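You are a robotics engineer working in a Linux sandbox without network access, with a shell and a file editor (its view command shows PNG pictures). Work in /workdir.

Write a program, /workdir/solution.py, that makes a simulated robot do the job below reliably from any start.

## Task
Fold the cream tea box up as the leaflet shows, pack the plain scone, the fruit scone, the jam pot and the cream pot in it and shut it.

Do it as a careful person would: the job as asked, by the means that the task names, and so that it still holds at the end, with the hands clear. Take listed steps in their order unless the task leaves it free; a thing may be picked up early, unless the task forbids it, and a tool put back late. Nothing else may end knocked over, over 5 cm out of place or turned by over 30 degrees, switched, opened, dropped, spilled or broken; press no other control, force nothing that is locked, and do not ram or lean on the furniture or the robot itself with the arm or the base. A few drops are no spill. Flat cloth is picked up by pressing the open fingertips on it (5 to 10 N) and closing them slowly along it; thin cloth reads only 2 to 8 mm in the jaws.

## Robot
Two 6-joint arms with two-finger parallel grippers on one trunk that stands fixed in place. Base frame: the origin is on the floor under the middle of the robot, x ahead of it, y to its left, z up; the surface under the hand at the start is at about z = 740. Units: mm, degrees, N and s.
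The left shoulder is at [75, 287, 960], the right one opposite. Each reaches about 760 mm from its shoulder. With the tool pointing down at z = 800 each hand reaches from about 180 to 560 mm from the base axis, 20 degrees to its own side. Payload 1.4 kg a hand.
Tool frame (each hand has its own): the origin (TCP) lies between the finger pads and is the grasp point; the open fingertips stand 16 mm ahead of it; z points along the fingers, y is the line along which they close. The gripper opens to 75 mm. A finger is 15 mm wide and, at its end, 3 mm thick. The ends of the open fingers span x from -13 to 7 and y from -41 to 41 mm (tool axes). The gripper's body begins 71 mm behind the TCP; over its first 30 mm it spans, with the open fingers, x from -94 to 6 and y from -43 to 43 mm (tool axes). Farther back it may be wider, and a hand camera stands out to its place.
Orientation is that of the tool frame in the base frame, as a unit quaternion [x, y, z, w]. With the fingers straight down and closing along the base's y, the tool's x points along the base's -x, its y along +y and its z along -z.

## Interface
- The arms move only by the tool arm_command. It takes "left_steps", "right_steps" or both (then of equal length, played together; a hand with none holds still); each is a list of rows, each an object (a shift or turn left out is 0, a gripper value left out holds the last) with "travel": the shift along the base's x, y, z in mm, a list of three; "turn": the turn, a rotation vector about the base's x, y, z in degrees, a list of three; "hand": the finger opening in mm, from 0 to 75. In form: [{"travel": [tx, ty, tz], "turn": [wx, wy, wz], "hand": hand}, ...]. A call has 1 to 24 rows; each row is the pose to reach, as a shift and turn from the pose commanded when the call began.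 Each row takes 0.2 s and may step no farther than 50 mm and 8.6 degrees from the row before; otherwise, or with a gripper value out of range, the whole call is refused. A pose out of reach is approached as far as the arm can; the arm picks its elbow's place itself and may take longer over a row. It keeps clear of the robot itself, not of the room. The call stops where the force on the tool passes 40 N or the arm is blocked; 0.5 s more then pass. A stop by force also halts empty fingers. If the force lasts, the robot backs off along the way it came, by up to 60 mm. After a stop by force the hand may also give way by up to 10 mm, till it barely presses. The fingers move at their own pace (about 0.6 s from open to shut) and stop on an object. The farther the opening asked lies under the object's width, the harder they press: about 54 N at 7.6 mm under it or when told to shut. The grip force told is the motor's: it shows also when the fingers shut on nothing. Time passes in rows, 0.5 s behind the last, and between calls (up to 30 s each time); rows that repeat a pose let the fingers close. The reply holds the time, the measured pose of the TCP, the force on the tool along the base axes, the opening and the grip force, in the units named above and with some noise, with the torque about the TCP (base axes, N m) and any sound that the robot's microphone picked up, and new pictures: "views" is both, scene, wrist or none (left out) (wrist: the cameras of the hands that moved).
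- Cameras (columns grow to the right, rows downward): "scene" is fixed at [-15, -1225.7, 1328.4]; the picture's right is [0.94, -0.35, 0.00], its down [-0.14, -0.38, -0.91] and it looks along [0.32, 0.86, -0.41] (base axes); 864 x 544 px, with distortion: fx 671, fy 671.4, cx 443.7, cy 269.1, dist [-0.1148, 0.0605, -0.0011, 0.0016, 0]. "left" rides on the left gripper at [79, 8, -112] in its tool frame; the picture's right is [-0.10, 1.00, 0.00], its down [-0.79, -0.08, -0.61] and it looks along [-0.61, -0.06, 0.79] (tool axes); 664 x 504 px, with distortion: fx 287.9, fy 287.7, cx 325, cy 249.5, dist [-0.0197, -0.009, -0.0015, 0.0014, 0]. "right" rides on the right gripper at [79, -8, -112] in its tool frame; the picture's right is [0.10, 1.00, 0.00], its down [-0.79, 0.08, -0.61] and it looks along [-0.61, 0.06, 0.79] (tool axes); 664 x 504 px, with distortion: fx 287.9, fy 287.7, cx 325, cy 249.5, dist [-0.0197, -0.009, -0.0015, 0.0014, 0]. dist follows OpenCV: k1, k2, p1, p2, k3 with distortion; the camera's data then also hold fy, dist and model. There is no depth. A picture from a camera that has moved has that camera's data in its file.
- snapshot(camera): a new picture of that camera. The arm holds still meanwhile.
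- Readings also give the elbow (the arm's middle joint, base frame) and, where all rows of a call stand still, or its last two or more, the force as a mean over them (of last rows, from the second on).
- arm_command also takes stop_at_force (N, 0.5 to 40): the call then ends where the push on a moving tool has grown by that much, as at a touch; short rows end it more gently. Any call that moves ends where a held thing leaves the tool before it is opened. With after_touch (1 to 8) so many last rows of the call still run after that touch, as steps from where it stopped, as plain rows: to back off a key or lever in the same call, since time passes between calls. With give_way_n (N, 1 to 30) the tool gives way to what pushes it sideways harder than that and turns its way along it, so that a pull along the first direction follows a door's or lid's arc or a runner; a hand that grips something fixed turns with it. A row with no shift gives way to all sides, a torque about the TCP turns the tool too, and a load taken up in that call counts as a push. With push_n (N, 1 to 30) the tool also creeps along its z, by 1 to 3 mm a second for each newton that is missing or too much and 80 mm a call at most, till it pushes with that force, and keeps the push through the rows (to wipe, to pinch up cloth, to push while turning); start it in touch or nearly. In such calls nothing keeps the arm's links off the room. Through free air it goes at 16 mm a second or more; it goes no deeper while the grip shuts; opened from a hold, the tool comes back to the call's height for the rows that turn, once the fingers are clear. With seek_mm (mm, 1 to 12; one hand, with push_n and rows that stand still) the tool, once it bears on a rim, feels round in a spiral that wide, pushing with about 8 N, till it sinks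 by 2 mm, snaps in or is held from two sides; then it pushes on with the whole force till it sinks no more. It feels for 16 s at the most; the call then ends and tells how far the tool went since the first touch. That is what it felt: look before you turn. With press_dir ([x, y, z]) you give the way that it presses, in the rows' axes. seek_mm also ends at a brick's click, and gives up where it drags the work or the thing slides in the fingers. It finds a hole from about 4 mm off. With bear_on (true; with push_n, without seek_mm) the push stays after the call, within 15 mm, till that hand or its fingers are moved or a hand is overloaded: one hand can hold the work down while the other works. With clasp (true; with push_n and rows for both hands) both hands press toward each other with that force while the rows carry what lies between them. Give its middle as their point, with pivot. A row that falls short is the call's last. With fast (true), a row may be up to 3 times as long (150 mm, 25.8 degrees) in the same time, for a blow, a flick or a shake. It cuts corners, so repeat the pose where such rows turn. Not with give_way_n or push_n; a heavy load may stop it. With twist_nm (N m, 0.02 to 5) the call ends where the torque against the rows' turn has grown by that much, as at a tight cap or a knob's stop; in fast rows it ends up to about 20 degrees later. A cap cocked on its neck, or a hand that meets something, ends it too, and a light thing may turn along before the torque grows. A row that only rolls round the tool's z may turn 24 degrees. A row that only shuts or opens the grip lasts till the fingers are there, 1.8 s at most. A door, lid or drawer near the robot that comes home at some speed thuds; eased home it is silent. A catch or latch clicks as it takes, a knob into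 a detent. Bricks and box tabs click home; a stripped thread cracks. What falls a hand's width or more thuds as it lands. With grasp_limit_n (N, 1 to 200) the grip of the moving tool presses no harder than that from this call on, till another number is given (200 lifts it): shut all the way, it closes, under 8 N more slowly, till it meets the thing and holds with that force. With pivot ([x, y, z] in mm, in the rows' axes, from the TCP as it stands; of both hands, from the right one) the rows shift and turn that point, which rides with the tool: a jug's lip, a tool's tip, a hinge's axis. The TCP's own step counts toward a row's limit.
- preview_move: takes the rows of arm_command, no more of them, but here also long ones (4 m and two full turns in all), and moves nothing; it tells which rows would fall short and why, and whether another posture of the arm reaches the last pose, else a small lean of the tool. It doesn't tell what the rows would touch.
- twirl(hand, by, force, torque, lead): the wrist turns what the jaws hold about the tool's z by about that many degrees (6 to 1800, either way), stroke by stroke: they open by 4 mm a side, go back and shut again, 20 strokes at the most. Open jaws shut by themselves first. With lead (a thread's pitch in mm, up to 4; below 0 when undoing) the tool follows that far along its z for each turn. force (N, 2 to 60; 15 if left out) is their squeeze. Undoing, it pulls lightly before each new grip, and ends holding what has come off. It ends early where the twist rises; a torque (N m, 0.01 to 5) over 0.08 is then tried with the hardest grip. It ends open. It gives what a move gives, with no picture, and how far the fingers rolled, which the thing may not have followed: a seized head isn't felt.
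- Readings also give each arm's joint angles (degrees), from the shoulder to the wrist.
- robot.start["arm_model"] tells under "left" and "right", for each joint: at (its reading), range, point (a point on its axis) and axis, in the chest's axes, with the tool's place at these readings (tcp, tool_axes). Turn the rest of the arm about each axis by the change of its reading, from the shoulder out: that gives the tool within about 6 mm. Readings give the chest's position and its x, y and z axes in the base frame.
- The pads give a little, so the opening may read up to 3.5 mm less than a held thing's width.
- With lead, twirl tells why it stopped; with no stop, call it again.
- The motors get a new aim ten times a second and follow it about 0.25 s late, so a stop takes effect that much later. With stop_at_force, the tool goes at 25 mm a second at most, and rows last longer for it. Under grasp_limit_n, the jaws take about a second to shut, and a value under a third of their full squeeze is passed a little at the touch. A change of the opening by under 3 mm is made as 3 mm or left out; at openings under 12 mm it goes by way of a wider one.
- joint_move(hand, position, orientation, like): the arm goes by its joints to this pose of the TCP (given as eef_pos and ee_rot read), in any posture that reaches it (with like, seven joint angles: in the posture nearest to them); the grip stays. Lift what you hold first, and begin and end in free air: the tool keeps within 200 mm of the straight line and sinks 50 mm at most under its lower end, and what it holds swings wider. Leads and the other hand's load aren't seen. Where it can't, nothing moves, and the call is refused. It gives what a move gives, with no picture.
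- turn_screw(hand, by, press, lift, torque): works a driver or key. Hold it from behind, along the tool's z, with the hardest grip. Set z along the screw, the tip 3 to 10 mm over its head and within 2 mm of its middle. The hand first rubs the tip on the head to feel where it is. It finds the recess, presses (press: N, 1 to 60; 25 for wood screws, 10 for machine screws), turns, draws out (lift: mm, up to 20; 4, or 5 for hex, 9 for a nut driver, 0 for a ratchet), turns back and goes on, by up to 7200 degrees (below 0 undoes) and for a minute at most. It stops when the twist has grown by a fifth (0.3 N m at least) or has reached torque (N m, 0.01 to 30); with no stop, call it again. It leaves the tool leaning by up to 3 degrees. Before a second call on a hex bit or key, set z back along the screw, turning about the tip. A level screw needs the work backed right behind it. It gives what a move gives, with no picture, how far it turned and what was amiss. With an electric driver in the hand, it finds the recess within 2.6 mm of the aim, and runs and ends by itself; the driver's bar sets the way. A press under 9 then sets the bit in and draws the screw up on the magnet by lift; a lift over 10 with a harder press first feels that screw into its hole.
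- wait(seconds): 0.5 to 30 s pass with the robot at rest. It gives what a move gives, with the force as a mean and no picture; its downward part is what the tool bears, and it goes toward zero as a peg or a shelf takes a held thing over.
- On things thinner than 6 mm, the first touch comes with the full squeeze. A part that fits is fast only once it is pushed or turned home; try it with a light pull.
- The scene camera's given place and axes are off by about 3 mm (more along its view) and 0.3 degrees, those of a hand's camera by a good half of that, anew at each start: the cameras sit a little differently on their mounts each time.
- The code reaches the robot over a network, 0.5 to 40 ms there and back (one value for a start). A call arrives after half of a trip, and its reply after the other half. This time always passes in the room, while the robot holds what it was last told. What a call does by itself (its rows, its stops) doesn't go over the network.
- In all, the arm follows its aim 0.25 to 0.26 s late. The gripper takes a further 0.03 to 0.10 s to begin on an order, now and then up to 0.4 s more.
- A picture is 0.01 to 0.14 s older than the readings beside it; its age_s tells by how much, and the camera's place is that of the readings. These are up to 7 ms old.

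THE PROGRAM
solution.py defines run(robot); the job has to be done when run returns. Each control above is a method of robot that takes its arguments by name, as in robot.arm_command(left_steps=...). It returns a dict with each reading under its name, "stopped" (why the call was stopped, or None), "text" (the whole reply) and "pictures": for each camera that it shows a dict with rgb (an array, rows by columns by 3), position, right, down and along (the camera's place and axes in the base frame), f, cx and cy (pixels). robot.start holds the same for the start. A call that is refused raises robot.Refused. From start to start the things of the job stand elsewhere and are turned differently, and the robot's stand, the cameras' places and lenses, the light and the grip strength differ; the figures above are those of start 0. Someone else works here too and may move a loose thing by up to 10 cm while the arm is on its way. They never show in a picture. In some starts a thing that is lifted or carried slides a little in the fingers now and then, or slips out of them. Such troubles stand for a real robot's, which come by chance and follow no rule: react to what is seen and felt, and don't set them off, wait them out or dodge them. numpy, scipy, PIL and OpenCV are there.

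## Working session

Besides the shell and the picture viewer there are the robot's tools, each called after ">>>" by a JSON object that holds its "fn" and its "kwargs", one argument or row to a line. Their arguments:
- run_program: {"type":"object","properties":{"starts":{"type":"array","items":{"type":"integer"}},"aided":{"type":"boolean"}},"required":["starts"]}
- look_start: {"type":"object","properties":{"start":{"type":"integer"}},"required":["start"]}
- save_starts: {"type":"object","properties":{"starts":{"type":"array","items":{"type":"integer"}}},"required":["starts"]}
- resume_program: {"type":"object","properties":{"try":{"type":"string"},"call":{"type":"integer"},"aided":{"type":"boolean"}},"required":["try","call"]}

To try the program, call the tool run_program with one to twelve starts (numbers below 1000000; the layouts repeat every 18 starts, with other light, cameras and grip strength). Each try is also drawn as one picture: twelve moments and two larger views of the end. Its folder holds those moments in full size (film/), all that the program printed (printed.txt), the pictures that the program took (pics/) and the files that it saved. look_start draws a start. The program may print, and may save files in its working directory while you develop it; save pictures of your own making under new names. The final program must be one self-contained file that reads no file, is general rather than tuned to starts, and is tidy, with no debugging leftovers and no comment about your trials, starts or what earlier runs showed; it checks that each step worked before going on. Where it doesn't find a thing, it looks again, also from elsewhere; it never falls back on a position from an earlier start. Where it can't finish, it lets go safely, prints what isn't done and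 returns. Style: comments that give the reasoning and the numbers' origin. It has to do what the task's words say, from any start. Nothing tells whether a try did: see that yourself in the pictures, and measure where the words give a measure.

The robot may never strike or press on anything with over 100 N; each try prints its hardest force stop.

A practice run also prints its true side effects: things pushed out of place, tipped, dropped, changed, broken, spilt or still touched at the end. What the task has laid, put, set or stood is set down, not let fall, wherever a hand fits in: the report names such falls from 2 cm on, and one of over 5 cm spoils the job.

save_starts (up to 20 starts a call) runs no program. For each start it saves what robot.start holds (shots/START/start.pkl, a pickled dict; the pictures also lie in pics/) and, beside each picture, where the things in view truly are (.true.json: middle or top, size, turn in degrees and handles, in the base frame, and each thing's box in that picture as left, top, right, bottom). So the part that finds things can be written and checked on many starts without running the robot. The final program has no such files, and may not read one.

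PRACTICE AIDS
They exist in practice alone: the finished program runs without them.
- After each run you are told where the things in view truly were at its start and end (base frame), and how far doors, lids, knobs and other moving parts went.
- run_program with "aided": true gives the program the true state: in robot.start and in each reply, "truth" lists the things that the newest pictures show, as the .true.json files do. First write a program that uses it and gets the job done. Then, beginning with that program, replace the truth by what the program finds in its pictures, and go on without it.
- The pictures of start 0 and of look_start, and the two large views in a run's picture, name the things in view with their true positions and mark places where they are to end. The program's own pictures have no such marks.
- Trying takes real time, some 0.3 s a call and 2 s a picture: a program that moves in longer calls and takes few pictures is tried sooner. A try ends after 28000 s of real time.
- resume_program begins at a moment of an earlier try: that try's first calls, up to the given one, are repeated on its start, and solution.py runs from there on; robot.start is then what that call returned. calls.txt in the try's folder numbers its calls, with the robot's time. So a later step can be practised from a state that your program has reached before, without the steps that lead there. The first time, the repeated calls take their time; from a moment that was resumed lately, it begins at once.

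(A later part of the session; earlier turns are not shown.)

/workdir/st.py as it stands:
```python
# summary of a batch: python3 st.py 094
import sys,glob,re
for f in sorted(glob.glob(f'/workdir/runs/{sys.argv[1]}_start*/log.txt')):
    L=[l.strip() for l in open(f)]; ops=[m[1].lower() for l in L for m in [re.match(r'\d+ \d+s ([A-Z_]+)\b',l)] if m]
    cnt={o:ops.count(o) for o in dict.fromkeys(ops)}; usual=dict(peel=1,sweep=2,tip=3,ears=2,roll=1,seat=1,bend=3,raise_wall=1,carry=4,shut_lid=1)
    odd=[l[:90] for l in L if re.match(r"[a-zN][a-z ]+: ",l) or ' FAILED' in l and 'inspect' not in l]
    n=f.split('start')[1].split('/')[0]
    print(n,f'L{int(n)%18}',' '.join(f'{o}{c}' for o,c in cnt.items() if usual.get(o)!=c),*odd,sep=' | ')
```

>>> {"fn": "run_program", "kwargs": {
  "starts": [244,245,246,247,248,249,250,251],
  "aided": true
}}

```text
start 244: the program ran to its end; ended at 1216 s after 695 calls; force stops 0; side effects: ct fruit broken; ct tray a was pushed out of place; picture: runs/125_start244/film.png
truly, at the start (base frame, mm): cream tea box middle [447.0, 31.0, 741.0], turned 159.0 degrees; plain scone middle [517.0, 343.0, 760.0], turned 10.0 degrees; cream tea box inside top [446.0, 30.0, 743.0], turned 159.0 degrees; fruit scone middle [428.0, 327.0, 760.0], turned 50.0 degrees; jam pot middle [393.0, -477.0, 760.0], turned -13.0 degrees; cream pot middle [413.0, -389.0, 759.0], turned -13.0 degrees; cream tea box lid middle [368.0, -170.0, 741.0], turned to 0.0 degrees (shut 90.0, open 0.0); cream tea box lid flap middle [331.0, -264.0, 741.0], turned to 0.0 degrees (shut 90.0, open 0.0); cream tea box right side middle [348.0, 70.0, 741.0], turned to 0.0 degrees (shut 90.0, open 0.0); cream tea box right lid wing middle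 [277.0, -138.0, 741.0], turned to 0.0 degrees (shut 90.0, open 0.0); cream tea box right front ear middle [390.0, 175.0, 741.0], turned to -0.0 degrees (shut 90.0, open 0.0); cream tea box left lid wing middle [456.0, -208.0, 741.0], turned to 0.0 degrees (shut 90.0, open 0.0); cream tea box back wall middle [406.0, -72.0, 741.0], turned to -0.0 degrees (shut 90.0, open 0.0); cream tea box right back ear middle [308.0, -33.0, 741.0], turned to 0.0 degrees (shut 90.0, open 0.0); cream tea box front wall middle [487.0, 134.0, 741.0], turned to -0.0 degrees (shut 90.0, open 0.0); cream tea box wall top middle [496.0, 157.0, 741.0], turned to 0.0 degrees (shut 90.0, open 0.0)
truly, at the end (base frame, mm): cream tea box middle [563.0, 298.0, 741.0], turned 131.0 degrees; plain scone middle [565.0, 375.0, 758.0], turned -34.0 degrees; cream tea box inside top [562.0, 297.0, 743.0], turned 131.0 degrees; fruit scone middle [529.0, 345.0, 758.0], turned 147.0 degrees; jam pot middle [444.0, 116.0, 758.0], turned -56.0 degrees; cream pot middle [389.0, 112.0, 757.0], turned 10.0 degrees; cream tea box right lid wing middle [345.0, 215.0, 758.0], turned to 89.9 degrees (shut 90.0, open 0.0); cream tea box lid flap middle [327.0, 94.0, 754.0], turned to 47.0 degrees (shut 90.0, open 0.0); cream tea box lid middle [399.0, 157.0, 741.0], turned to 0.0 degrees (shut 90.0, open 0.0); cream tea box left lid wing middle [450.0, 93.0, 758.0], turned to 83.6 degrees (shut 90.0, open 0.0); cream tea box right back ear middle [455.0, 284.0, 763.0], turned to 78.2 degrees (shut 90.0, open 0.0); cream tea box back wall middle [479.0, 225.0, 741.0], turned to -0.0 degrees (shut 90.0, open 0.0); cream tea box left back ear middle [535.0, 196.0, 762.0], turned to 85.2 degrees (shut 90.0, open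 0.0); cream tea box right side middle [508.0, 362.0, 763.0], turned to 88.9 degrees (shut 90.0, open 0.0); box leaflet middle [702.0, 13.0, 873.0], turned -91.0 degrees; cream tea box left side middle [617.0, 234.0, 763.0], turned to 91.3 degrees (shut 90.0, open 0.0)
truly, parts that move: cream tea box lid turns from 90 (shut) to 0 (open) degrees: 0 at the start, -1.2 to 26.9 on the way, 0 at the end; cream tea box lid flap turns from 90 (shut) to 0 (open) degrees: 0 at the start, -3.7 to 96.6 on the way, 47 at the end; cream tea box right side turns from 90 (shut) to 0 (open) degrees: 0 at the start, -0.1 to 146.8 on the way, 88.9 at the end; cream tea box right lid wing turns from 90 (shut) to 0 (open) degrees: 0 at the start, 0 to 151.2 on the way, 89.9 at the end; cream tea box right front ear turns from 90 (shut) to 0 (open) degrees: -0 at the start, -28.8 to 142.1 on the way, 89.5 at the end; cream tea box left lid wing turns from 90 (shut) to 0 (open) degrees: 0 at the start, 0 to 151.1 on the way, 83.6 at the end; cream tea box back wall turns from 90 (shut) to 0 (open) degrees: -0 at the start, -0.3 to 90.6 on the way, -0 at the end; cream tea box right back ear turns from 90 (shut) to 0 (open) degrees: 0 at the start, -28.7 to 148.7 on the way, 78.2 at the end
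done

start 245: the program ran to its end; ended at 910 s after 514 calls; force stops 0; side effects: none; picture: runs/125_start245/film.png
truly, at the start (base frame, mm): cream tea box middle [479.0, 52.0, 741.0], turned 150.0 degrees; plain scone middle [481.0, 409.0, 760.0], turned -23.0 degrees; cream tea box inside top [478.0, 51.0, 743.0], turned 150.0 degrees; fruit scone middle [398.0, 444.0, 760.0], turned 17.0 degrees; jam pot middle [559.0, -417.0, 760.0], turned -17.0 degrees; cream pot middle [585.0, -331.0, 759.0], turned -17.0 degrees; cream tea box lid middle [370.0, -135.0, 741.0], turned to 0.0 degrees (shut 90.0, open 0.0); cream tea box lid flap middle [319.0, -222.0, 741.0], turned to 0.0 degrees (shut 90.0, open 0.0); cream tea box left lid wing middle [451.0, -186.0, 741.0], turned to 0.0 degrees (shut 90.0, open 0.0); cream tea box right lid wing middle [286.0, -88.0, 741.0], turned to 0.0 degrees (shut 90.0, open 0.0); cream tea box back wall middle [423.0, -44.0, 741.0], turned to -0.0 degrees (shut 90.0, open 0.0); cream tea box right front ear middle [445.0, 203.0, 741.0], turned to -0.0 degrees (shut 90.0, open 0.0); cream tea box right side middle [388.0, 105.0, 741.0], turned to 0.0 degrees (shut 90.0, open 0.0); cream tea box left back ear middle [514.0, -96.0, 741.0], turned to 0.0 degrees (shut 90.0, open 0.0); cream tea box right back ear middle [333.0, 10.0, 741.0], turned to 0.0 degrees (shut 90.0, open 0.0); cream tea box front wall middle [535.0, 148.0, 741.0], turned to -0.0 degrees (shut 90.0, open 0.0)
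truly, at the end (base frame, mm): cream tea box inside top [385.0, 45.0, 743.0], turned 175.0 degrees; cream tea box wall top middle [392.0, 133.0, 785.0], turned to 88.8 degrees (shut 90.0, open 0.0); cream tea box right side middle [301.0, 54.0, 763.0], turned to 89.6 degrees (shut 90.0, open 0.0); cream tea box right lid wing middle [305.0, 48.0, 765.0], turned to 89.7 degrees (shut 90.0, open 0.0); cream tea box lid middle [384.0, 40.0, 781.0], turned to 95.0 degrees (shut 90.0, open 0.0); cream tea box inner wall middle [391.0, 129.0, 763.0], turned to 90.3 degrees (shut 90.0, open 0.0); cream tea box front wall middle [392.0, 136.0, 763.0], turned to 89.3 degrees (shut 90.0, open 0.0); cream tea box lid flap middle [391.0, 124.0, 761.0], turned to 84.5 degrees (shut 90.0, open 0.0); cream tea box right back ear middle [319.0, -34.0, 763.0], turned to 89.3 degrees (shut 90.0, open 0.0); cream tea box back wall middle [378.0, -43.0, 763.0], turned to 87.2 degrees (shut 90.0, open 0.0); cream tea box left side middle [469.0, 40.0, 763.0], turned to 89.6 degrees (shut 90.0, open 0.0); scone tray middle [440.0, 427.0, 745.0], turned 67.0 degrees; preserves tray middle [572.0, -374.0, 745.0], turned -17.0 degrees
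truly, parts that move: cream tea box lid turns from 90 (shut) to 0 (open) degrees: 0 at the start, -1.4 to 95 on the way, 95 at the end; cream tea box lid flap turns from 90 (shut) to 0 (open) degrees: 0 at the start, -2.4 to 123.6 on the way, 84.5 at the end; cream tea box left lid wing turns from 90 (shut) to 0 (open) degrees: 0 at the start, 0 to 151.5 on the way, 90.3 at the end; cream tea box right lid wing turns from 90 (shut) to 0 (open) degrees: 0 at the start, 0 to 151.1 on the way, 89.7 at the end; cream tea box back wall turns from 90 (shut) to 0 (open) degrees: -0 at the start, -1.7 to 90.7 on the way, 87.2 at the end; cream tea box right front ear turns from 90 (shut) to 0 (open) degrees: -0 at the start, -26.1 to 138.5 on the way, 89.5 at the end; cream tea box right side turns from 90 (shut) to 0 (open) degrees: 0 at the start, -0.9 to 145.3 on the way, 89.6 at the end; cream tea box left back ear turns from 90 (shut) to 0 (open) degrees: 0 at the start, -28.4 to 157.1 on the way, 89.4 at the end
done

start 246: the program ran to its end; ended at 893 s after 496 calls; force stops 0; side effects: none; picture: runs/125_start246/film.png
truly, at the start (base frame, mm): cream tea box middle [419.0, -43.0, 741.0], turned -178.0 degrees; plain scone middle [363.0, 320.0, 760.0], turned 107.0 degrees; cream tea box inside top [419.0, -44.0, 743.0], turned -178.0 degrees; fruit scone middle [390.0, 234.0, 760.0], turned 147.0 degrees; jam pot middle [436.0, -469.0, 760.0], turned -161.0 degrees; cream pot middle [466.0, -554.0, 759.0], turned -161.0 degrees; cream tea box right lid wing middle [331.0, -265.0, 741.0], turned to 0.0 degrees (shut 90.0, open 0.0); cream tea box right back ear middle [318.0, -156.0, 741.0], turned to 0.0 degrees (shut 90.0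, open 0.0); cream tea box lid middle [427.0, -259.0, 741.0], turned to 0.0 degrees (shut 90.0, open 0.0); cream tea box back wall middle [423.0, -153.0, 741.0], turned to -0.0 degrees (shut 90.0, open 0.0); scone tray middle [377.0, 277.0, 745.0], turned -163.0 degrees; cream tea box lid flap middle [430.0, -360.0, 741.0], turned to 0.0 degrees (shut 90.0, open 0.0); cream tea box right side middle [314.0, -46.0, 741.0], turned to 0.0 degrees (shut 90.0, open 0.0); cream tea box left lid wing middle [523.0, -259.0, 741.0], turned to 0.0 degrees (shut 90.0, open 0.0); cream tea box left back ear middle [528.0, -149.0, 741.0], turned to 0.0 degrees (shut 90.0, open 0.0); cream tea box left side middle [525.0, -39.0, 741.0], turned to 0.0 degrees (shut 90.0, open 0.0)
truly, at the end (base frame, mm): cream tea box inside top [384.0, 49.0, 743.0], turned 175.0 degrees; cream tea box right side middle [300.0, 57.0, 763.0], turned to 89.6 degrees (shut 90.0, open 0.0); cream tea box right lid wing middle [304.0, 52.0, 765.0], turned to 89.8 degrees (shut 90.0, open 0.0); cream tea box wall top middle [391.0, 136.0, 785.0], turned to 88.8 degrees (shut 90.0, open 0.0); cream tea box lid middle [383.0, 43.0, 781.0], turned to 95.0 degrees (shut 90.0, open 0.0); cream tea box right back ear middle [317.0, -30.0, 763.0], turned to 89.3 degrees (shut 90.0, open 0.0); cream tea box inner wall middle [390.0, 132.0, 763.0], turned to 90.3 degrees (shut 90.0, open 0.0); cream tea box front wall middle [391.0, 139.0, 763.0], turned to 89.3 degrees (shut 90.0, open 0.0); cream tea box lid flap middle [390.0, 128.0, 761.0], turned to 84.6 degrees (shut 90.0, open 0.0); cream tea box back wall middle [376.0, -39.0, 763.0], turned to 87.2 degrees (shut 90.0, open 0.0); cream tea box left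 side middle [468.0, 44.0, 763.0], turned to 89.6 degrees (shut 90.0, open 0.0); scone tray middle [377.0, 277.0, 745.0], turned -163.0 degrees; box leaflet middle [664.0, -117.0, 873.0], turned -86.0 degrees
truly, parts that move: cream tea box right lid wing turns from 90 (shut) to 0 (open) degrees: 0 at the start, 0 to 151 on the way, 89.8 at the end; cream tea box right back ear turns from 90 (shut) to 0 (open) degrees: 0 at the start, -49.6 to 149.7 on the way, 89.3 at the end; cream tea box lid turns from 90 (shut) to 0 (open) degrees: 0 at the start, -1.4 to 95 on the way, 95 at the end; cream tea box back wall turns from 90 (shut) to 0 (open) degrees: -0 at the start, -0.2 to 91.1 on the way, 87.2 at the end; cream tea box lid flap turns from 90 (shut) to 0 (open) degrees: 0 at the start, -2.8 to 123.2 on the way, 84.6 at the end; cream tea box right side turns from 90 (shut) to 0 (open) degrees: 0 at the start, -0.1 to 151.8 on the way, 89.6 at the end; cream tea box left lid wing turns from 90 (shut) to 0 (open) degrees: 0 at the start, 0 to 152.6 on the way, 91 at the end; cream tea box left back ear turns from 90 (shut) to 0 (open) degrees: 0 at the start, -26.4 to 162.1 on the way, 89.5 at the end
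done

start 247: the program ran to its end; ended at 887 s after 508 calls; force stops 0; side effects: none; picture: runs/125_start247/film.png
truly, at the start (base frame, mm): cream tea box middle [374.0, 17.0, 741.0], turned 174.0 degrees; plain scone middle [545.0, 281.0, 760.0], turned -9.0 degrees; cream tea box inside top [374.0, 15.0, 743.0], turned 174.0 degrees; fruit scone middle [456.0, 295.0, 760.0], turned 31.0 degrees; jam pot middle [455.0, -515.0, 760.0], turned 11.0 degrees; cream pot middle [438.0, -426.0, 759.0], turned 11.0 degrees; cream tea box right lid wing middle [254.0, -190.0, 741.0], turned to 0.0 degrees (shut 90.0, open 0.0); cream tea box right back ear middle [257.0, -81.0, 741.0], turned to 0.0 degrees (shut 90.0, open 0.0); cream tea box lid middle [350.0, -198.0, 741.0], turned to 0.0 degrees (shut 90.0, open 0.0); cream tea box back wall middle [362.0, -93.0, 741.0], turned to -0.0 degrees (shut 90.0, open 0.0); cream tea box lid flap middle [339.0, -298.0, 741.0], turned to 0.0 degrees (shut 90.0, open 0.0); cream tea box left lid wing middle [445.0, -211.0, 741.0], turned to 0.0 degrees (shut 90.0, open 0.0); cream tea box left back ear middle [467.0, -104.0, 741.0], turned to 0.0 degrees (shut 90.0, open 0.0); cream tea box right side middle [269.0, 29.0, 741.0], turned to 0.0 degrees (shut 90.0, open 0.0); cream tea box left side middle [479.0, 6.0, 741.0], turned to 0.0 degrees (shut 90.0, open 0.0); cream tea box front wall middle [386.0, 127.0, 741.0], turned to -0.0 degrees (shut 90.0, open 0.0)
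truly, at the end (base frame, mm): cream tea box inside top [383.0, 48.0, 743.0], turned 175.0 degrees; cream tea box lid middle [383.0, 43.0, 781.0], turned to 95.0 degrees (shut 90.0, open 0.0); cream tea box right lid wing middle [304.0, 53.0, 765.0], turned to 89.8 degrees (shut 90.0, open 0.0); cream tea box right side middle [300.0, 58.0, 763.0], turned to 89.7 degrees (shut 90.0, open 0.0); cream tea box wall top middle [391.0, 136.0, 785.0], turned to 88.8 degrees (shut 90.0, open 0.0); cream tea box inner wall middle [391.0, 132.0, 763.0], turned to 90.3 degrees (shut 90.0, open 0.0); cream tea box lid flap middle [391.0, 127.0, 761.0], turned to 84.5 degrees (shut 90.0, open 0.0); cream tea box front wall middle [392.0, 139.0, 763.0], turned to 89.3 degrees (shut 90.0, open 0.0); cream tea box right back ear middle [316.0, -30.0, 763.0], turned to 89.3 degrees (shut 90.0, open 0.0); cream tea box back wall middle [375.0, -40.0, 763.0], turned to 87.2 degrees (shut 90.0, open 0.0); cream tea box left lid wing middle [462.0, 38.0, 765.0], turned to 90.5 degrees (shut 90.0, open 0.0); cream tea box left side middle [467.0, 42.0, 763.0], turned to 89.6 degrees (shut 90.0, open 0.0); scone tray middle [501.0, 288.0, 745.0], turned 81.0 degrees; preserves tray middle [447.0, -471.0, 745.0], turned 11.0 degrees; box leaflet middle [690.0, -36.0, 873.0], turned -89.0 degrees
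truly, parts that move: cream tea box right lid wing turns from 90 (shut) to 0 (open) degrees: 0 at the start, 0 to 151.2 on the way, 89.8 at the end; cream tea box right back ear turns from 90 (shut) to 0 (open) degrees: 0 at the start, -30.9 to 149.7 on the way, 89.3 at the end; cream tea box lid turns from 90 (shut) to 0 (open) degrees: 0 at the start, -1.3 to 95.1 on the way, 95 at the end; cream tea box back wall turns from 90 (shut) to 0 (open) degrees: -0 at the start, -1.6 to 90.9 on the way, 87.2 at the end; cream tea box lid flap turns from 90 (shut) to 0 (open) degrees: 0 at the start, -3.1 to 123.2 on the way, 84.5 at the end; cream tea box left lid wing turns from 90 (shut) to 0 (open) degrees: 0 at the start, 0 to 152.5 on the way, 90.5 at the end; cream tea box left back ear turns from 90 (shut) to 0 (open) degrees: 0 at the start, -31 to 158.8 on the way, 89.3 at the end; cream tea box right side turns from 90 (shut) to 0 (open) degrees: 0 at the start, -0.1 to 147.2 on the way, 89.7 at the end
done

start 248: the program ran to its end; ended at 891 s after 485 calls; force stops 0; side effects: none; picture: runs/125_start248/film.png
truly, at the start (base frame, mm): cream tea box middle [387.0, 86.0, 741.0], turned 155.0 degrees; plain scone middle [335.0, 439.0, 760.0], turned -108.0 degrees; cream tea box inside top [386.0, 84.0, 743.0], turned 155.0 degrees; fruit scone middle [363.0, 524.0, 760.0], turned -68.0 degrees; jam pot middle [491.0, -341.0, 760.0], turned 63.0 degrees; cream pot middle [411.0, -299.0, 759.0], turned 63.0 degrees; cream tea box lid middle [296.0, -111.0, 741.0], turned to 0.0 degrees (shut 90.0, open 0.0); cream tea box right front ear middle [339.0, 232.0, 741.0], turned to -0.0 degrees (shut 90.0, open 0.0); cream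 tea box left lid wing middle [381.0, -154.0, 741.0], turned to 0.0 degrees (shut 90.0, open 0.0); cream tea box back wall middle [340.0, -15.0, 741.0], turned to -0.0 degrees (shut 90.0, open 0.0); cream tea box left back ear middle [436.0, -59.0, 741.0], turned to 0.0 degrees (shut 90.0, open 0.0); cream tea box right lid wing middle [207.0, -73.0, 741.0], turned to 0.0 degrees (shut 90.0, open 0.0); cream tea box right side middle [291.0, 130.0, 741.0], turned to 0.0 degrees (shut 90.0, open 0.0); cream tea box lid flap middle [253.0, -202.0, 741.0], turned to 0.0 degrees (shut 90.0, open 0.0); cream tea box front wall middle [434.0, 186.0, 741.0], turned to -0.0 degrees (shut 90.0, open 0.0); cream tea box wall top middle [444.0, 209.0, 741.0], turned to 0.0 degrees (shut 90.0, open 0.0)
truly, at the end (base frame, mm): cream tea box inside top [394.0, 60.0, 743.0], turned 175.0 degrees; cream tea box wall top middle [401.0, 147.0, 785.0], turned to 88.9 degrees (shut 90.0, open 0.0); cream tea box right side middle [310.0, 68.0, 763.0], turned to 89.6 degrees (shut 90.0, open 0.0); cream tea box right lid wing middle [314.0, 63.0, 765.0], turned to 89.8 degrees (shut 90.0, open 0.0); cream tea box lid middle [394.0, 55.0, 781.0], turned to 95.0 degrees (shut 90.0, open 0.0); cream tea box inner wall middle [401.0, 144.0, 763.0], turned to 90.1 degrees (shut 90.0, open 0.0); cream tea box front wall middle [401.0, 151.0, 763.0], turned to 89.3 degrees (shut 90.0, open 0.0); cream tea box lid flap middle [400.0, 139.0, 761.0], turned to 84.5 degrees (shut 90.0, open 0.0); cream tea box right back ear middle [328.0, -19.0, 763.0], turned to 89.3 degrees (shut 90.0, open 0.0); cream tea box back wall middle [387.0, -28.0, 763.0], turned to 87.2 degrees (shut 90.0, open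 0.0); cream tea box left side middle [478.0, 55.0, 763.0], turned to 89.6 degrees (shut 90.0, open 0.0); preserves tray middle [455.0, -320.0, 745.0], turned 61.0 degrees; box leaflet middle [668.0, 120.0, 873.0], turned -99.0 degrees; scone tray middle [349.0, 481.0, 745.0], turned -18.0 degrees
truly, parts that move: cream tea box lid turns from 90 (shut) to 0 (open) degrees: 0 at the start, -0.8 to 95 on the way, 95 at the end; cream tea box right front ear turns from 90 (shut) to 0 (open) degrees: -0 at the start, -30.5 to 143 on the way, 89.5 at the end; cream tea box left lid wing turns from 90 (shut) to 0 (open) degrees: 0 at the start, 0 to 151.1 on the way, 90 at the end; cream tea box back wall turns from 90 (shut) to 0 (open) degrees: -0 at the start, -1.6 to 90.7 on the way, 87.2 at the end; cream tea box left back ear turns from 90 (shut) to 0 (open) degrees: 0 at the start, -29.6 to 158.6 on the way, 89.4 at the end; cream tea box right lid wing turns from 90 (shut) to 0 (open) degrees: 0 at the start, 0 to 151.4 on the way, 89.8 at the end; cream tea box right side turns from 90 (shut) to 0 (open) degrees: 0 at the start, 0 to 147.1 on the way, 89.6 at the end; cream tea box lid flap turns from 90 (shut) to 0 (open) degrees: 0 at the start, -4 to 124.4 on the way, 84.5 at the end
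done

start 249: the program ran to its end; ended at 865 s after 476 calls; force stops 0; side effects: none; picture: runs/125_start249/film.png
truly, at the start (base frame, mm): cream tea box middle [349.0, 75.0, 741.0], turned -160.0 degrees; plain scone middle [282.0, 422.0, 760.0], turned 167.0 degrees; cream tea box inside top [350.0, 74.0, 743.0], turned -160.0 degrees; fruit scone middle [370.0, 402.0, 760.0], turned -153.0 degrees; jam pot middle [317.0, -351.0, 760.0], turned -123.0 degrees; cream pot middle [392.0, -400.0, 759.0], turned -123.0 degrees; cream tea box wall top middle [304.0, 203.0, 741.0], turned to 0.0 degrees (shut 90.0, open 0.0); cream tea box front wall middle [312.0, 180.0, 741.0], turned to -0.0 degrees (shut 90.0, open 0.0); cream tea box inner wall middle [296.0, 226.0, 741.0], turned to 0.0 degrees (shut 90.0, open 0.0); cream tea box left front ear middle [411.0, 217.0, 741.0], turned to -0.0 degrees (shut 90.0, open 0.0); cream tea box right front ear middle [212.0, 146.0, 741.0], turned to -0.0 degrees (shut 90.0, open 0.0); cream tea box right back ear middle [287.0, -64.0, 741.0], turned to 0.0 degrees (shut 90.0, open 0.0); cream tea box left side middle [449.0, 111.0, 741.0], turned to 0.0 degrees (shut 90.0, open 0.0); cream tea box right lid wing middle [333.0, -163.0, 741.0], turned to 0.0 degrees (shut 90.0, open 0.0); cream tea box right side middle [250.0, 40.0, 741.0], turned to 0.0 degrees (shut 90.0, open 0.0); cream tea box back wall middle [387.0, -29.0, 741.0], turned to -0.0 degrees (shut 90.0, open 0.0)
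truly, at the end (base frame, mm): cream tea box inside top [388.0, 47.0, 743.0], turned 175.0 degrees; cream tea box right side middle [304.0, 57.0, 763.0], turned to 89.6 degrees (shut 90.0, open 0.0); cream tea box wall top middle [396.0, 135.0, 785.0], turned to 88.9 degrees (shut 90.0, open 0.0); cream tea box right lid wing middle [308.0, 51.0, 765.0], turned to 89.9 degrees (shut 90.0, open 0.0); cream tea box lid middle [387.0, 42.0, 781.0], turned to 95.0 degrees (shut 90.0, open 0.0); cream tea box right back ear middle [321.0, -31.0, 763.0], turned to 89.3 degrees (shut 90.0, open 0.0); cream tea box inner wall middle [395.0, 131.0, 763.0], turned to 90.2 degrees (shut 90.0, open 0.0); cream tea box front wall middle [396.0, 138.0, 763.0], turned to 89.3 degrees (shut 90.0, open 0.0); cream tea box lid flap middle [395.0, 126.0, 761.0], turned to 84.5 degrees (shut 90.0, open 0.0); cream tea box back wall middle [380.0, -41.0, 763.0], turned to 87.2 degrees (shut 90.0, open 0.0); cream tea box left side middle [472.0, 41.0, 763.0], turned to 89.6 degrees (shut 90.0, open 0.0); preserves tray middle [354.0, -376.0, 745.0], turned -123.0 degrees; scone tray middle [326.0, 412.0, 745.0], turned -103.0 degrees; box leaflet middle [674.0, 31.0, 873.0], turned -89.0 degrees
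truly, parts that move: cream tea box wall top turns from 90 (shut) to 0 (open) degrees: 0 at the start, 0 to 97.5 on the way, 88.9 at the end; cream tea box front wall turns from 90 (shut) to 0 (open) degrees: -0 at the start, -0.1 to 90.5 on the way, 89.3 at the end; cream tea box inner wall turns from 90 (shut) to 0 (open) degrees: 0 at the start, 0 to 109.9 on the way, 90.2 at the end; cream tea box left front ear turns from 90 (shut) to 0 (open) degrees: -0 at the start, -27.9 to 145 on the way, 89.5 at the end; cream tea box right front ear turns from 90 (shut) to 0 (open) degrees: -0 at the start, -28.4 to 140.6 on the way, 89.5 at the end; cream tea box right back ear turns from 90 (shut) to 0 (open) degrees: 0 at the start, -28.4 to 147.6 on the way, 89.3 at the end; cream tea box left side turns from 90 (shut) to 0 (open) degrees: 0 at the start, 0 to 146.6 on the way, 89.6 at the end; cream tea box right lid wing turns from 90 (shut) to 0 (open) degrees: 0 at the start, 0 to 151.4 on the way, 89.9 at the end
done

start 250: the program ran to its end; ended at 900 s after 514 calls; force stops 0; side effects: none; picture: runs/125_start250/film.png
truly, at the start (base frame, mm): cream tea box middle [460.0, 31.0, 741.0], turned -175.0 degrees; plain scone middle [413.0, 387.0, 760.0], turned 106.0 degrees; cream tea box inside top [460.0, 30.0, 743.0], turned -175.0 degrees; fruit scone middle [438.0, 301.0, 760.0], turned 146.0 degrees; jam pot middle [548.0, -452.0, 760.0], turned 62.0 degrees; cream pot middle [469.0, -410.0, 759.0], turned 62.0 degrees; cream tea box right front ear middle [345.0, 134.0, 741.0], turned to -0.0 degrees (shut 90.0, open 0.0); cream tea box right side middle [355.0, 22.0, 741.0], turned to 0.0 degrees (shut 90.0,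 open 0.0); cream tea box front wall middle [450.0, 142.0, 741.0], turned to -0.0 degrees (shut 90.0, open 0.0); cream tea box wall top middle [448.0, 166.0, 741.0], turned to -0.0 degrees (shut 90.0, open 0.0); cream tea box inner wall middle [445.0, 191.0, 741.0], turned to 0.0 degrees (shut 90.0, open 0.0); cream tea box right back ear middle [365.0, -88.0, 741.0], turned to 0.0 degrees (shut 90.0, open 0.0); cream tea box right lid wing middle [385.0, -196.0, 741.0], turned to 0.0 degrees (shut 90.0, open 0.0); cream tea box back wall middle [470.0, -79.0, 741.0], turned to -0.0 degrees (shut 90.0, open 0.0); cream tea box left front ear middle [555.0, 153.0, 741.0], turned to -0.0 degrees (shut 90.0, open 0.0); cream tea box lid middle [480.0, -184.0, 741.0], turned to 0.0 degrees (shut 90.0, open 0.0)
truly, at the end (base frame, mm): cream tea box middle [389.0, 43.0, 741.0], turned 175.0 degrees; cream tea box inside top [388.0, 41.0, 743.0], turned 175.0 degrees; cream tea box lid middle [388.0, 36.0, 781.0], turned to 95.0 degrees (shut 90.0, open 0.0); cream tea box right lid wing middle [309.0, 45.0, 765.0], turned to 89.7 degrees (shut 90.0, open 0.0); cream tea box right side middle [305.0, 50.0, 763.0], turned to 89.6 degrees (shut 90.0, open 0.0); cream tea box wall top middle [396.0, 128.0, 785.0], turned to 88.4 degrees (shut 90.0, open 0.0); cream tea box right front ear middle [340.0, 134.0, 763.0], turned to 89.5 degrees (shut 90.0, open 0.0); cream tea box inner wall middle [396.0, 125.0, 764.0], turned to 90.7 degrees (shut 90.0, open 0.0); cream tea box lid flap middle [396.0, 120.0, 761.0], turned to 84.6 degrees (shut 90.0, open 0.0); cream tea box front wall middle [397.0, 132.0, 763.0], turned to 89.3 degrees (shut 90.0, open 0.0); cream tea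 box right back ear middle [321.0, -37.0, 763.0], turned to 89.4 degrees (shut 90.0, open 0.0); cream tea box back wall middle [380.0, -47.0, 763.0], turned to 87.2 degrees (shut 90.0, open 0.0); cream tea box left lid wing middle [467.0, 31.0, 765.0], turned to 90.1 degrees (shut 90.0, open 0.0); cream tea box left side middle [472.0, 35.0, 763.0], turned to 89.6 degrees (shut 90.0, open 0.0); scone tray middle [425.0, 343.0, 745.0], turned -164.0 degrees; preserves tray middle [508.0, -431.0, 745.0], turned 62.0 degrees
truly, parts that move: cream tea box right front ear turns from 90 (shut) to 0 (open) degrees: -0 at the start, -27.5 to 138.8 on the way, 89.5 at the end; cream tea box right side turns from 90 (shut) to 0 (open) degrees: 0 at the start, -3.2 to 145.8 on the way, 89.6 at the end; cream tea box front wall turns from 90 (shut) to 0 (open) degrees: -0 at the start, -0.1 to 90.2 on the way, 89.3 at the end; cream tea box wall top turns from 90 (shut) to 0 (open) degrees: -0 at the start, -0.1 to 97.6 on the way, 88.4 at the end; cream tea box inner wall turns from 90 (shut) to 0 (open) degrees: 0 at the start, 0 to 109.7 on the way, 90.7 at the end; cream tea box right back ear turns from 90 (shut) to 0 (open) degrees: 0 at the start, -27.4 to 149.6 on the way, 89.4 at the end; cream tea box right lid wing turns from 90 (shut) to 0 (open) degrees: 0 at the start, 0 to 151 on the way, 89.7 at the end; cream tea box back wall turns from 90 (shut) to 0 (open) degrees: -0 at the start, -1.6 to 90.8 on the way, 87.2 at the end
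done

start 251: the program ran to its end; ended at 1021 s after 601 calls; force stops 0; side effects: none; picture: runs/125_start251/film.png
truly, at the start (base frame, mm): cream tea box middle [371.0, 101.0, 741.0], turned -174.0 degrees; plain scone middle [483.0, 448.0, 760.0], turned 44.0 degrees; cream tea box inside top [371.0, 99.0, 743.0], turned -174.0 degrees; fruit scone middle [419.0, 386.0, 760.0], turned 84.0 degrees; jam pot middle [398.0, -328.0, 760.0], turned 144.0 degrees; cream pot middle [344.0, -401.0, 759.0], turned 144.0 degrees; cream tea box front wall middle [360.0, 211.0, 741.0], turned to -0.0 degrees (shut 90.0, open 0.0); cream tea box wall top middle [358.0, 236.0, 741.0], turned to 0.0 degrees (shut 90.0, open 0.0); cream tea box inner wall middle [355.0, 260.0, 741.0], turned to 0.0 degrees (shut 90.0, open 0.0); cream tea box right front ear middle [255.0, 203.0, 741.0], turned to -0.0 degrees (shut 90.0, open 0.0); cream tea box left front ear middle [465.0, 223.0, 741.0], turned to -0.0 degrees (shut 90.0, open 0.0); cream tea box right side middle [266.0, 90.0, 741.0], turned to 0.0 degrees (shut 90.0, open 0.0); cream tea box right back ear middle [276.0, -19.0, 741.0], turned to 0.0 degrees (shut 90.0, open 0.0); cream tea box left side middle [476.0, 111.0, 741.0], turned to 0.0 degrees (shut 90.0, open 0.0); cream tea box right lid wing middle [296.0, -127.0, 741.0], turned to 0.0 degrees (shut 90.0, open 0.0); cream tea box back wall middle [381.0, -10.0, 741.0], turned to -0.0 degrees (shut 90.0, open 0.0)
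truly, at the end (base frame, mm): cream tea box inside top [386.0, 46.0, 743.0], turned 175.0 degrees; cream tea box right side middle [302.0, 55.0, 763.0], turned to 89.6 degrees (shut 90.0, open 0.0); cream tea box right lid wing middle [307.0, 50.0, 765.0], turned to 90.2 degrees (shut 90.0, open 0.0); cream tea box wall top middle [394.0, 133.0, 785.0], turned to 88.6 degrees (shut 90.0, open 0.0); cream tea box lid middle [385.0, 40.0, 781.0], turned to 95.0 degrees (shut 90.0, open 0.0); cream tea box inner wall middle [394.0, 129.0, 764.0], turned to 90.5 degrees (shut 90.0, open 0.0); cream tea box right back ear middle [319.0, -33.0, 763.0], turned to 89.3 degrees (shut 90.0, open 0.0); cream tea box front wall middle [395.0, 136.0, 763.0], turned to 89.3 degrees (shut 90.0, open 0.0); cream tea box lid flap middle [394.0, 125.0, 761.0], turned to 84.5 degrees (shut 90.0, open 0.0); cream tea box back wall middle [378.0, -42.0, 763.0], turned to 87.2 degrees (shut 90.0, open 0.0); cream tea box left side middle [470.0, 39.0, 763.0], turned to 89.6 degrees (shut 90.0, open 0.0); preserves tray middle [371.0, -364.0, 745.0], turned 144.0 degrees; box leaflet middle [642.0, 36.0, 873.0], turned -92.0 degrees; scone tray middle [451.0, 417.0, 745.0], turned 134.0 degrees
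truly, parts that move: cream tea box front wall turns from 90 (shut) to 0 (open) degrees: -0 at the start, -0.1 to 90.2 on the way, 89.3 at the end; cream tea box wall top turns from 90 (shut) to 0 (open) degrees: 0 at the start, 0 to 97.5 on the way, 88.6 at the end; cream tea box inner wall turns from 90 (shut) to 0 (open) degrees: 0 at the start, 0 to 110 on the way, 90.5 at the end; cream tea box right front ear turns from 90 (shut) to 0 (open) degrees: -0 at the start, -30 to 142.8 on the way, 89.5 at the end; cream tea box left front ear turns from 90 (shut) to 0 (open) degrees: -0 at the start, -35.1 to 144.3 on the way, 89.5 at the end; cream tea box right side turns from 90 (shut) to 0 (open) degrees: 0 at the start, -0.1 to 147 on the way, 89.6 at the end; cream tea box right back ear turns from 90 (shut) to 0 (open) degrees: 0 at the start, -30 to 149 on the way, 89.3 at the end; cream tea box left side turns from 90 (shut) to 0 (open) degrees: 0 at the start, 0 to 148.3 on the way, 89.6 at the end
done
```

```bash
cd /workdir; python3 st.py 125; python3 lg.py 125_start244 | fold -w 4000 | cut -c1-4000 | tail -c 7000
```

```text
244 | L10 | slide2 nudge1 haul2 carry10 | 414 728s    carry FAILED [0 2] box[385.2  49.6] -5.1 err[ -18.3 -266.5] -6.6 BW=42/27 LID= | 422 738s    stow FAILED [1 0] box[385.2  49.6] -5.1 err[ -16.9 -306.7] -6.1 BW=42/24 FL=57 | pack the cream pot: stopped in row 5 (right hand): the held thing left the tool; the comma | pack the food: the box is not to be seen | 471 883s    approach FAILED [ 2 13] box[453.6 141.8] -2.6 err[  52.9 -215.6] -3.5 RBE=78/8 | pack the plain scone: the box is not where it was | 506 939s    carry FAILED [ 4 20] box[412.3 227.1] 12.3 err[  12.2 -107.3] 13.1 RBE=80/88 L | 514 948s    stow FAILED [ 4 11] box[412.3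 227.1] 12.3 err[  12.3 -104. ] 15.4 LS=90/91 RBE | 535 977s    carry FAILED [4 4] box[412.3 227.1] 12.3 err[  5.6 -91.8] 24.9 BW=86/22 LID=25 | 543 985s    stow FAILED [ 4 27] box[412.3 227.1] 12.3 err[ -4.1 -90.8] 24.2 RBE=80/80 BW=8 | pack the jam pot: the jam pot is out of reach | 595 1056s    carry FAILED [2 0] box[420. 148.] -1.0 err[  16.4 -183.3] 9.6 RBE=87/80 BW=87 | 603 1065s    stow FAILED [8 0] box[420. 148.] -1.0 err[  10.3 -180. ] 8.5 RBE=87/79 BW=87/ | 621 1094s    carry FAILED [5 0] box[420. 148.] -1.0 err[  14.4 -189.4] 48.8 RBE=87/77 BW=8 | 629 1103s    stow FAILED [4 0] box[420. 148.] -1.0 err[  27.7 -207.4] 47.5 RBE=87/78 BW=87 | 656 1134s    carry FAILED [6 1] box[420. 148.] -1.0 err[  27.7 -207.4] 47.5 RBE=87/78 BW=8 | 664 1143s    stow FAILED [6 3] box[420. 148.] -1.0 err[  27.7 -207.4] 47.5 RBE=87/78 BW=87 | pack the food: the box is not to be seen | find the blank: the box is not to be seen | Not done: find the blank, raise the sides, roll the front wall, turn the back ears in, rai
245 | L11 | slide2 haul3 nudge1
246 | L12 | slide2 nudge1 haul2
247 | L13 | slide1 haul2 nudge1 seat2
248 | L14 | slide1 nudge1 haul2
249 | L15 | slide1 nudge1 haul1
250 | L16 | slide1 haul3 nudge1
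251 | L17 | slide1 nudge1 roll3 seat2 haul2
8 333 745] 0.97 | 366 CARRY fruit scone 0 | 370 see fruit [420 332 745] 0.97 | 372 see fruit [420 331 745] 0.98 | 383 carry [78 90] (385,49) -5.1 | 391 stow [80 90] (385,49) -5.1 | 391 see fruit [356 85 743] 0.87 | 396 see jam p [392 -473 745] 0.86 | 396 CARRY jam pot 0 | 400 see jam p [391 -472 745] 0.79 | 402 see jam p [392 -471 745] 0.76 | 406 bear z 83 w 38.3 [7 -0 -26] tilt 3 | 407 slid 0 true 21 w 38.3 38.9 | 408 bear z 83 w 38.3 [4 1 -26] tilt 3 | 409 bear z 214 w 37.8 [5 2 -27] tilt 2 | 410 bear z 214 w 37.8 [2 -1 -27] tilt 2 | 411 bear z 84 w 37.8 [3 -1 -27] tilt 2 | 414 carry FAILED [0 2] (385,49) -5.1 BW=42/27 LID=2/4 FL=57/76 | 414 slid 0 true 23 w 37.8 38.9 | 415 bear z 84 w 37.8 [3 -1 -27] tilt 2 | 416 bear z 55 w 37.8 [3 -2 -28] tilt 2 | 417 slid 0 true 22 w 37.8 38.9 | 422 stow FAILED [1 0] (385,49) -5.1 BW=42/24 FL=57/56 | 422 see jam p [417 9 743] 0.84 | 425 see cream [409 -384 745] 0.97 | 425 CARRY cream pot 0 | 429 see cream [411 -383 745] 0.97 | 431 see cream [411 -383 745] 0.96 | 435 bear z 83 w 47.0 [7 -0 -6] tilt 0 | ! 440 ['heard: thud', 'stopped in row 5 (right hand): the held thing left the tool | 440 bear z 94 w 15.6 [12 -4 -80] tilt 0 | pack the cream pot: stopped in row 5 (right hand): the held thing left the tool | 445 i FAILED [0 0] (385,49) -5.1 BW=42/24 | 449 i FAILED [0 0 0 0] (385,49) -5.1 BW=42/24 | 452 i FAILED [0 0 4] (385,49) -5.1 BW=42/24 | pack the food: the box is not to be seen | 459 i FAILED [0 1] (385,49) -5.1 BW=42/24 | 463 i FAILED [0 1 0 0] (385,49) -5.1 BW=42/24 | 466 i [16 13 69] (453,141) -2.6 RBE=78/88 LBE=84/
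93 BW=63/24 LID=11/4 RW=89/90 | 467 see plain [432 378 740] 0.95 | 467 see fruit [366 378 740] 0.91 | 467 see jam p [418 6 740] 0.82 | 467 HAUL [386 50] 30 | 471 a FAILED [2 13] (453,141) -2.6 RBE=78/88 LBE=84/93 BW=63/24 LID=11/4 | pack the plain scone: the box is not where it was | 475 i FAILED [3 4] (453,141) -2.6 RBE=78/88 LBE=84/93 BW=63/24 LID=11/4 | ! 476 pv ['right: row 3, 4 (joint 4 at its end; 6.0 mm and 1.0 degrees; no clear posture reaches the last pose from here; it does with the tool turn | ! 477 pv ['right: row 4, 5, 6 (joint 4 at its end; 7.0 mm and 1.0 degrees; no clear posture reaches the last pose from here; it does with the tool t | ! 478 pv ['right: row 5, 6 (joint 4 at its end; 11.0 mm and 0.0 degrees; no clear posture reaches the last pose from here; it does with the tool tur | 482 i [35 34 49] (412,227) 12.3 RBE=80/88 LBE=84/93 BW=86/24 LID=25/4 | 487 see plain [432 379 740] 0.98 | 487 CARRY plain scone 1 | 492 see plain [435 378 740] 0.98 | 494 see plain [436 378 740] 0.97 | 506 carry FAILED [4 20] (412,227) 12.3 RBE=80/88 LBE=84/93 BW=86/18 LID=25/2 | 514 stow FAILED [4 11] (412,227) 12.3 LS=90/91 RBE=80/83 LBE=84/86 BW=86/27 LID=25/5 | 514 see plain [436 264 743] 0.91 | 517 see fruit [369 267 743] 0.93 | 517 CARRY fruit scone 0 | 521 see fruit [371 265 743] 0.93 | 523 see fruit [371 264 743] 0.90 | 528 slid 0 true 12 w 40.0 40.2 | 535 carry FAILED [4 4] (412,227) 12.3 BW=86/22 LID=25/3 | 535 slid 0 true 12 w 40.0 40.2 | 538 slid 0 true 6 w 40.0 40.2 | 543 stow FAILED [4 27] (412,227) 12.3 RBE=80/80 BW=86/22 LID=25/3 | 543 see fruit [373 255 743] 0.86 | 548 see jam p None 0.07 | 551 see jam p None 0.06 | 554 see jam p [413 -1 740] 0.73 | 554 CARRY jam pot 0 | pack the jam pot: the jam pot is out of reach | 558 i FAILED [3 9] (412,227) 12.3 BW=86/22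 LID=25/3 | ! 559 pv ['right: row 3, 4 (joint 4 at its end; 16.0 mm and 2.0 degrees; no clear posture reaches the last pose from here; it does with the tool tur | ! 560 pv ['right: row 4, 5, 6 (joint 4 at its end; 17.0 mm and 2.0 degrees; no clear posture reaches the last pose from here; it does with the tool | ! 561 pv ['right: row 5, 6 (joint 4 at its end; 29.0 mm and 0.0 degrees; no clear posture reaches the last pose from here; it does with the tool tur | 565 i [36 47 40] (420,148) -1.0 RBE=87/80 BW=87/22 LID=26/3 FL=59/54 RW=86/90 | 570 see jam p None 0.06 | 573 see jam p None 0.06 | 576 see jam p [413 -0 740] 0.72 | 576 CARRY jam pot 1 | 581 see jam p [418 3 740] 0.88 | 583 see jam p [418 4 740] 0.81 | 590 bear z 238 w 38.8 [3 6 -6] tilt 0 | 595 carry FAILED [2 0] (420,148) -1.0 RBE=87/80 BW=87/16 LID=26/3 RW=86/90 LW=92/87 | 603 stow FAILED [8 0] (420,148) -1.0 RBE=87/79 BW=87/8 LID=26/3 FL=59/53 RW=86/90 LW=92/78 | 603 see jam p [473 124 743] 0.47 TILT8 | 603 CARRY jam pot 1 | 607 see jam p [476 132 743] 0.70 TILT8 | 609 see jam p [468 127 743] 0.47 TILT8 | 613 bear z 79 w 40.8 [-7 -2 -0] tilt 9 | 614 slid 12 true -2 w 40.8 42.5 | 615 bear z 92 w 41.2 [-9 3 -1] tilt 9 | 616 bear z 246 w 40.9 [-6 2 -0] tilt 10 | 617 bear z 250 w 40.9 [-9 4 -1] tilt 9 | 618 bear z 102 w 41.5 [-9 4 0] tilt 8 | 621 carry FAILED [5 0] (420,148) -1.0 RBE=87/77 BW=87/18 LID=26/18 FL=59/46 LW=92/76 | 622 bear z 89 w 41.8 [-10 4 1] tilt 8 | 623 bear z 61 w 43.0 [-9 4 3] tilt 9 | 624 slid 0 true -6 w 43.0 42.5 | 629 stow FAILED [4 0] (420,148) -1.0 RBE=87/78 BW=87/-0 LID=26/1 FL=59/47 LW=92/84 | 629 see jam p [443 120 743] 0.80 | 632 see cream None 0.14 | 635 see cream None 0.07 | 638 see cream [349 11 740] 0.79 | 638 CARRY cream pot 0 | 642 see cream [354 17 740] 1.00 | 644 see cream [354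 18 740] 1.00 | 656 carry FAILED [6 1] (420,148) -1.0 RBE=87/78 BW=87/-0 LID=26/1 FL=59/47 LW=92/84 | 664 stow FAILED [6 3] (420,148) -1.0 RBE=87/78 BW=87/-0 LID=26/0 FL=59/47 LW=92/84 | 664 see cream [389 115 743] 0.98 | 668 i FAILED [3 9] (420,148) -1.0 RBE=87/78 BW=87/-0 LID=26/0 FL=59/47 LW=92/84 | 672 i FAILED [3 9 5 7] (420,148) -1.0 RBE=87/78 BW=87/-0 LID=26/0 FL=59/47 LW=92/84 | 675 i
 FAILED [6 8 20] (420,148) -1.0 RBE=87/78 BW=87/-0 LID=26/0 FL=59/47 LW=92/84 | pack the food: the box is not to be seen | ! 678 ['right OOR: row 3 (joint 4 at its end; 12.0 mm and 0.0 degrees)'] | 684 i FAILED [5 3] (420,148) -1.0 RBE=87/78 BW=87/-0 LID=26/0 FL=59/47 LW=92/84 | ! 685 pv ['right: row 3, 4 (joint 4 at its end; 5.0 mm and 1.0 degrees; no clear posture reaches the last pose from here; it does with the tool turn | ! 686 pv ['right: row 5, 6 (joint 4 at its end; 7.0 mm and 0.0 degrees; no clear posture reaches the last pose from here; it does with the tool turn | ! 687 pv ['right: row 5, 6 (joint 4 at its end; 9.0 mm and 0.0 degrees; no clear posture reaches the last pose from here; it does with the tool turn | ! 688 pv ['right: row 5, 6 (joint 4 at its end; 7.0 mm and 0.0 degrees; no clear posture reaches the last pose from here; it does with the tool turn | 691 i FAILED [6 5 25] (420,148) -1.0 RBE=87/78 BW=87/-0 LID=26/0 FL=59/47 LW=92/84 | find the blank: the box is not to be seen | ! 694 ['right OOR: row 4 (joint 4 at its end; 5.0 mm and 0.0 degrees)'] | Not done: find the blank, raise the sides, roll the front wall, turn the back ears in, raise the back wall, fold the wings, fold the flap, pack the food, shut the lid | END (420,148) -1.0 RS=90/89 LS=90/91 RFE=90/90? LFE=90/90? RBE=87/78 LBE=84/85 FW=89/89? WT=88/89? IW=91/90? BW=87/-0 LID=26/0 FL=59/47 RW=86/90 LW=92/84
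```

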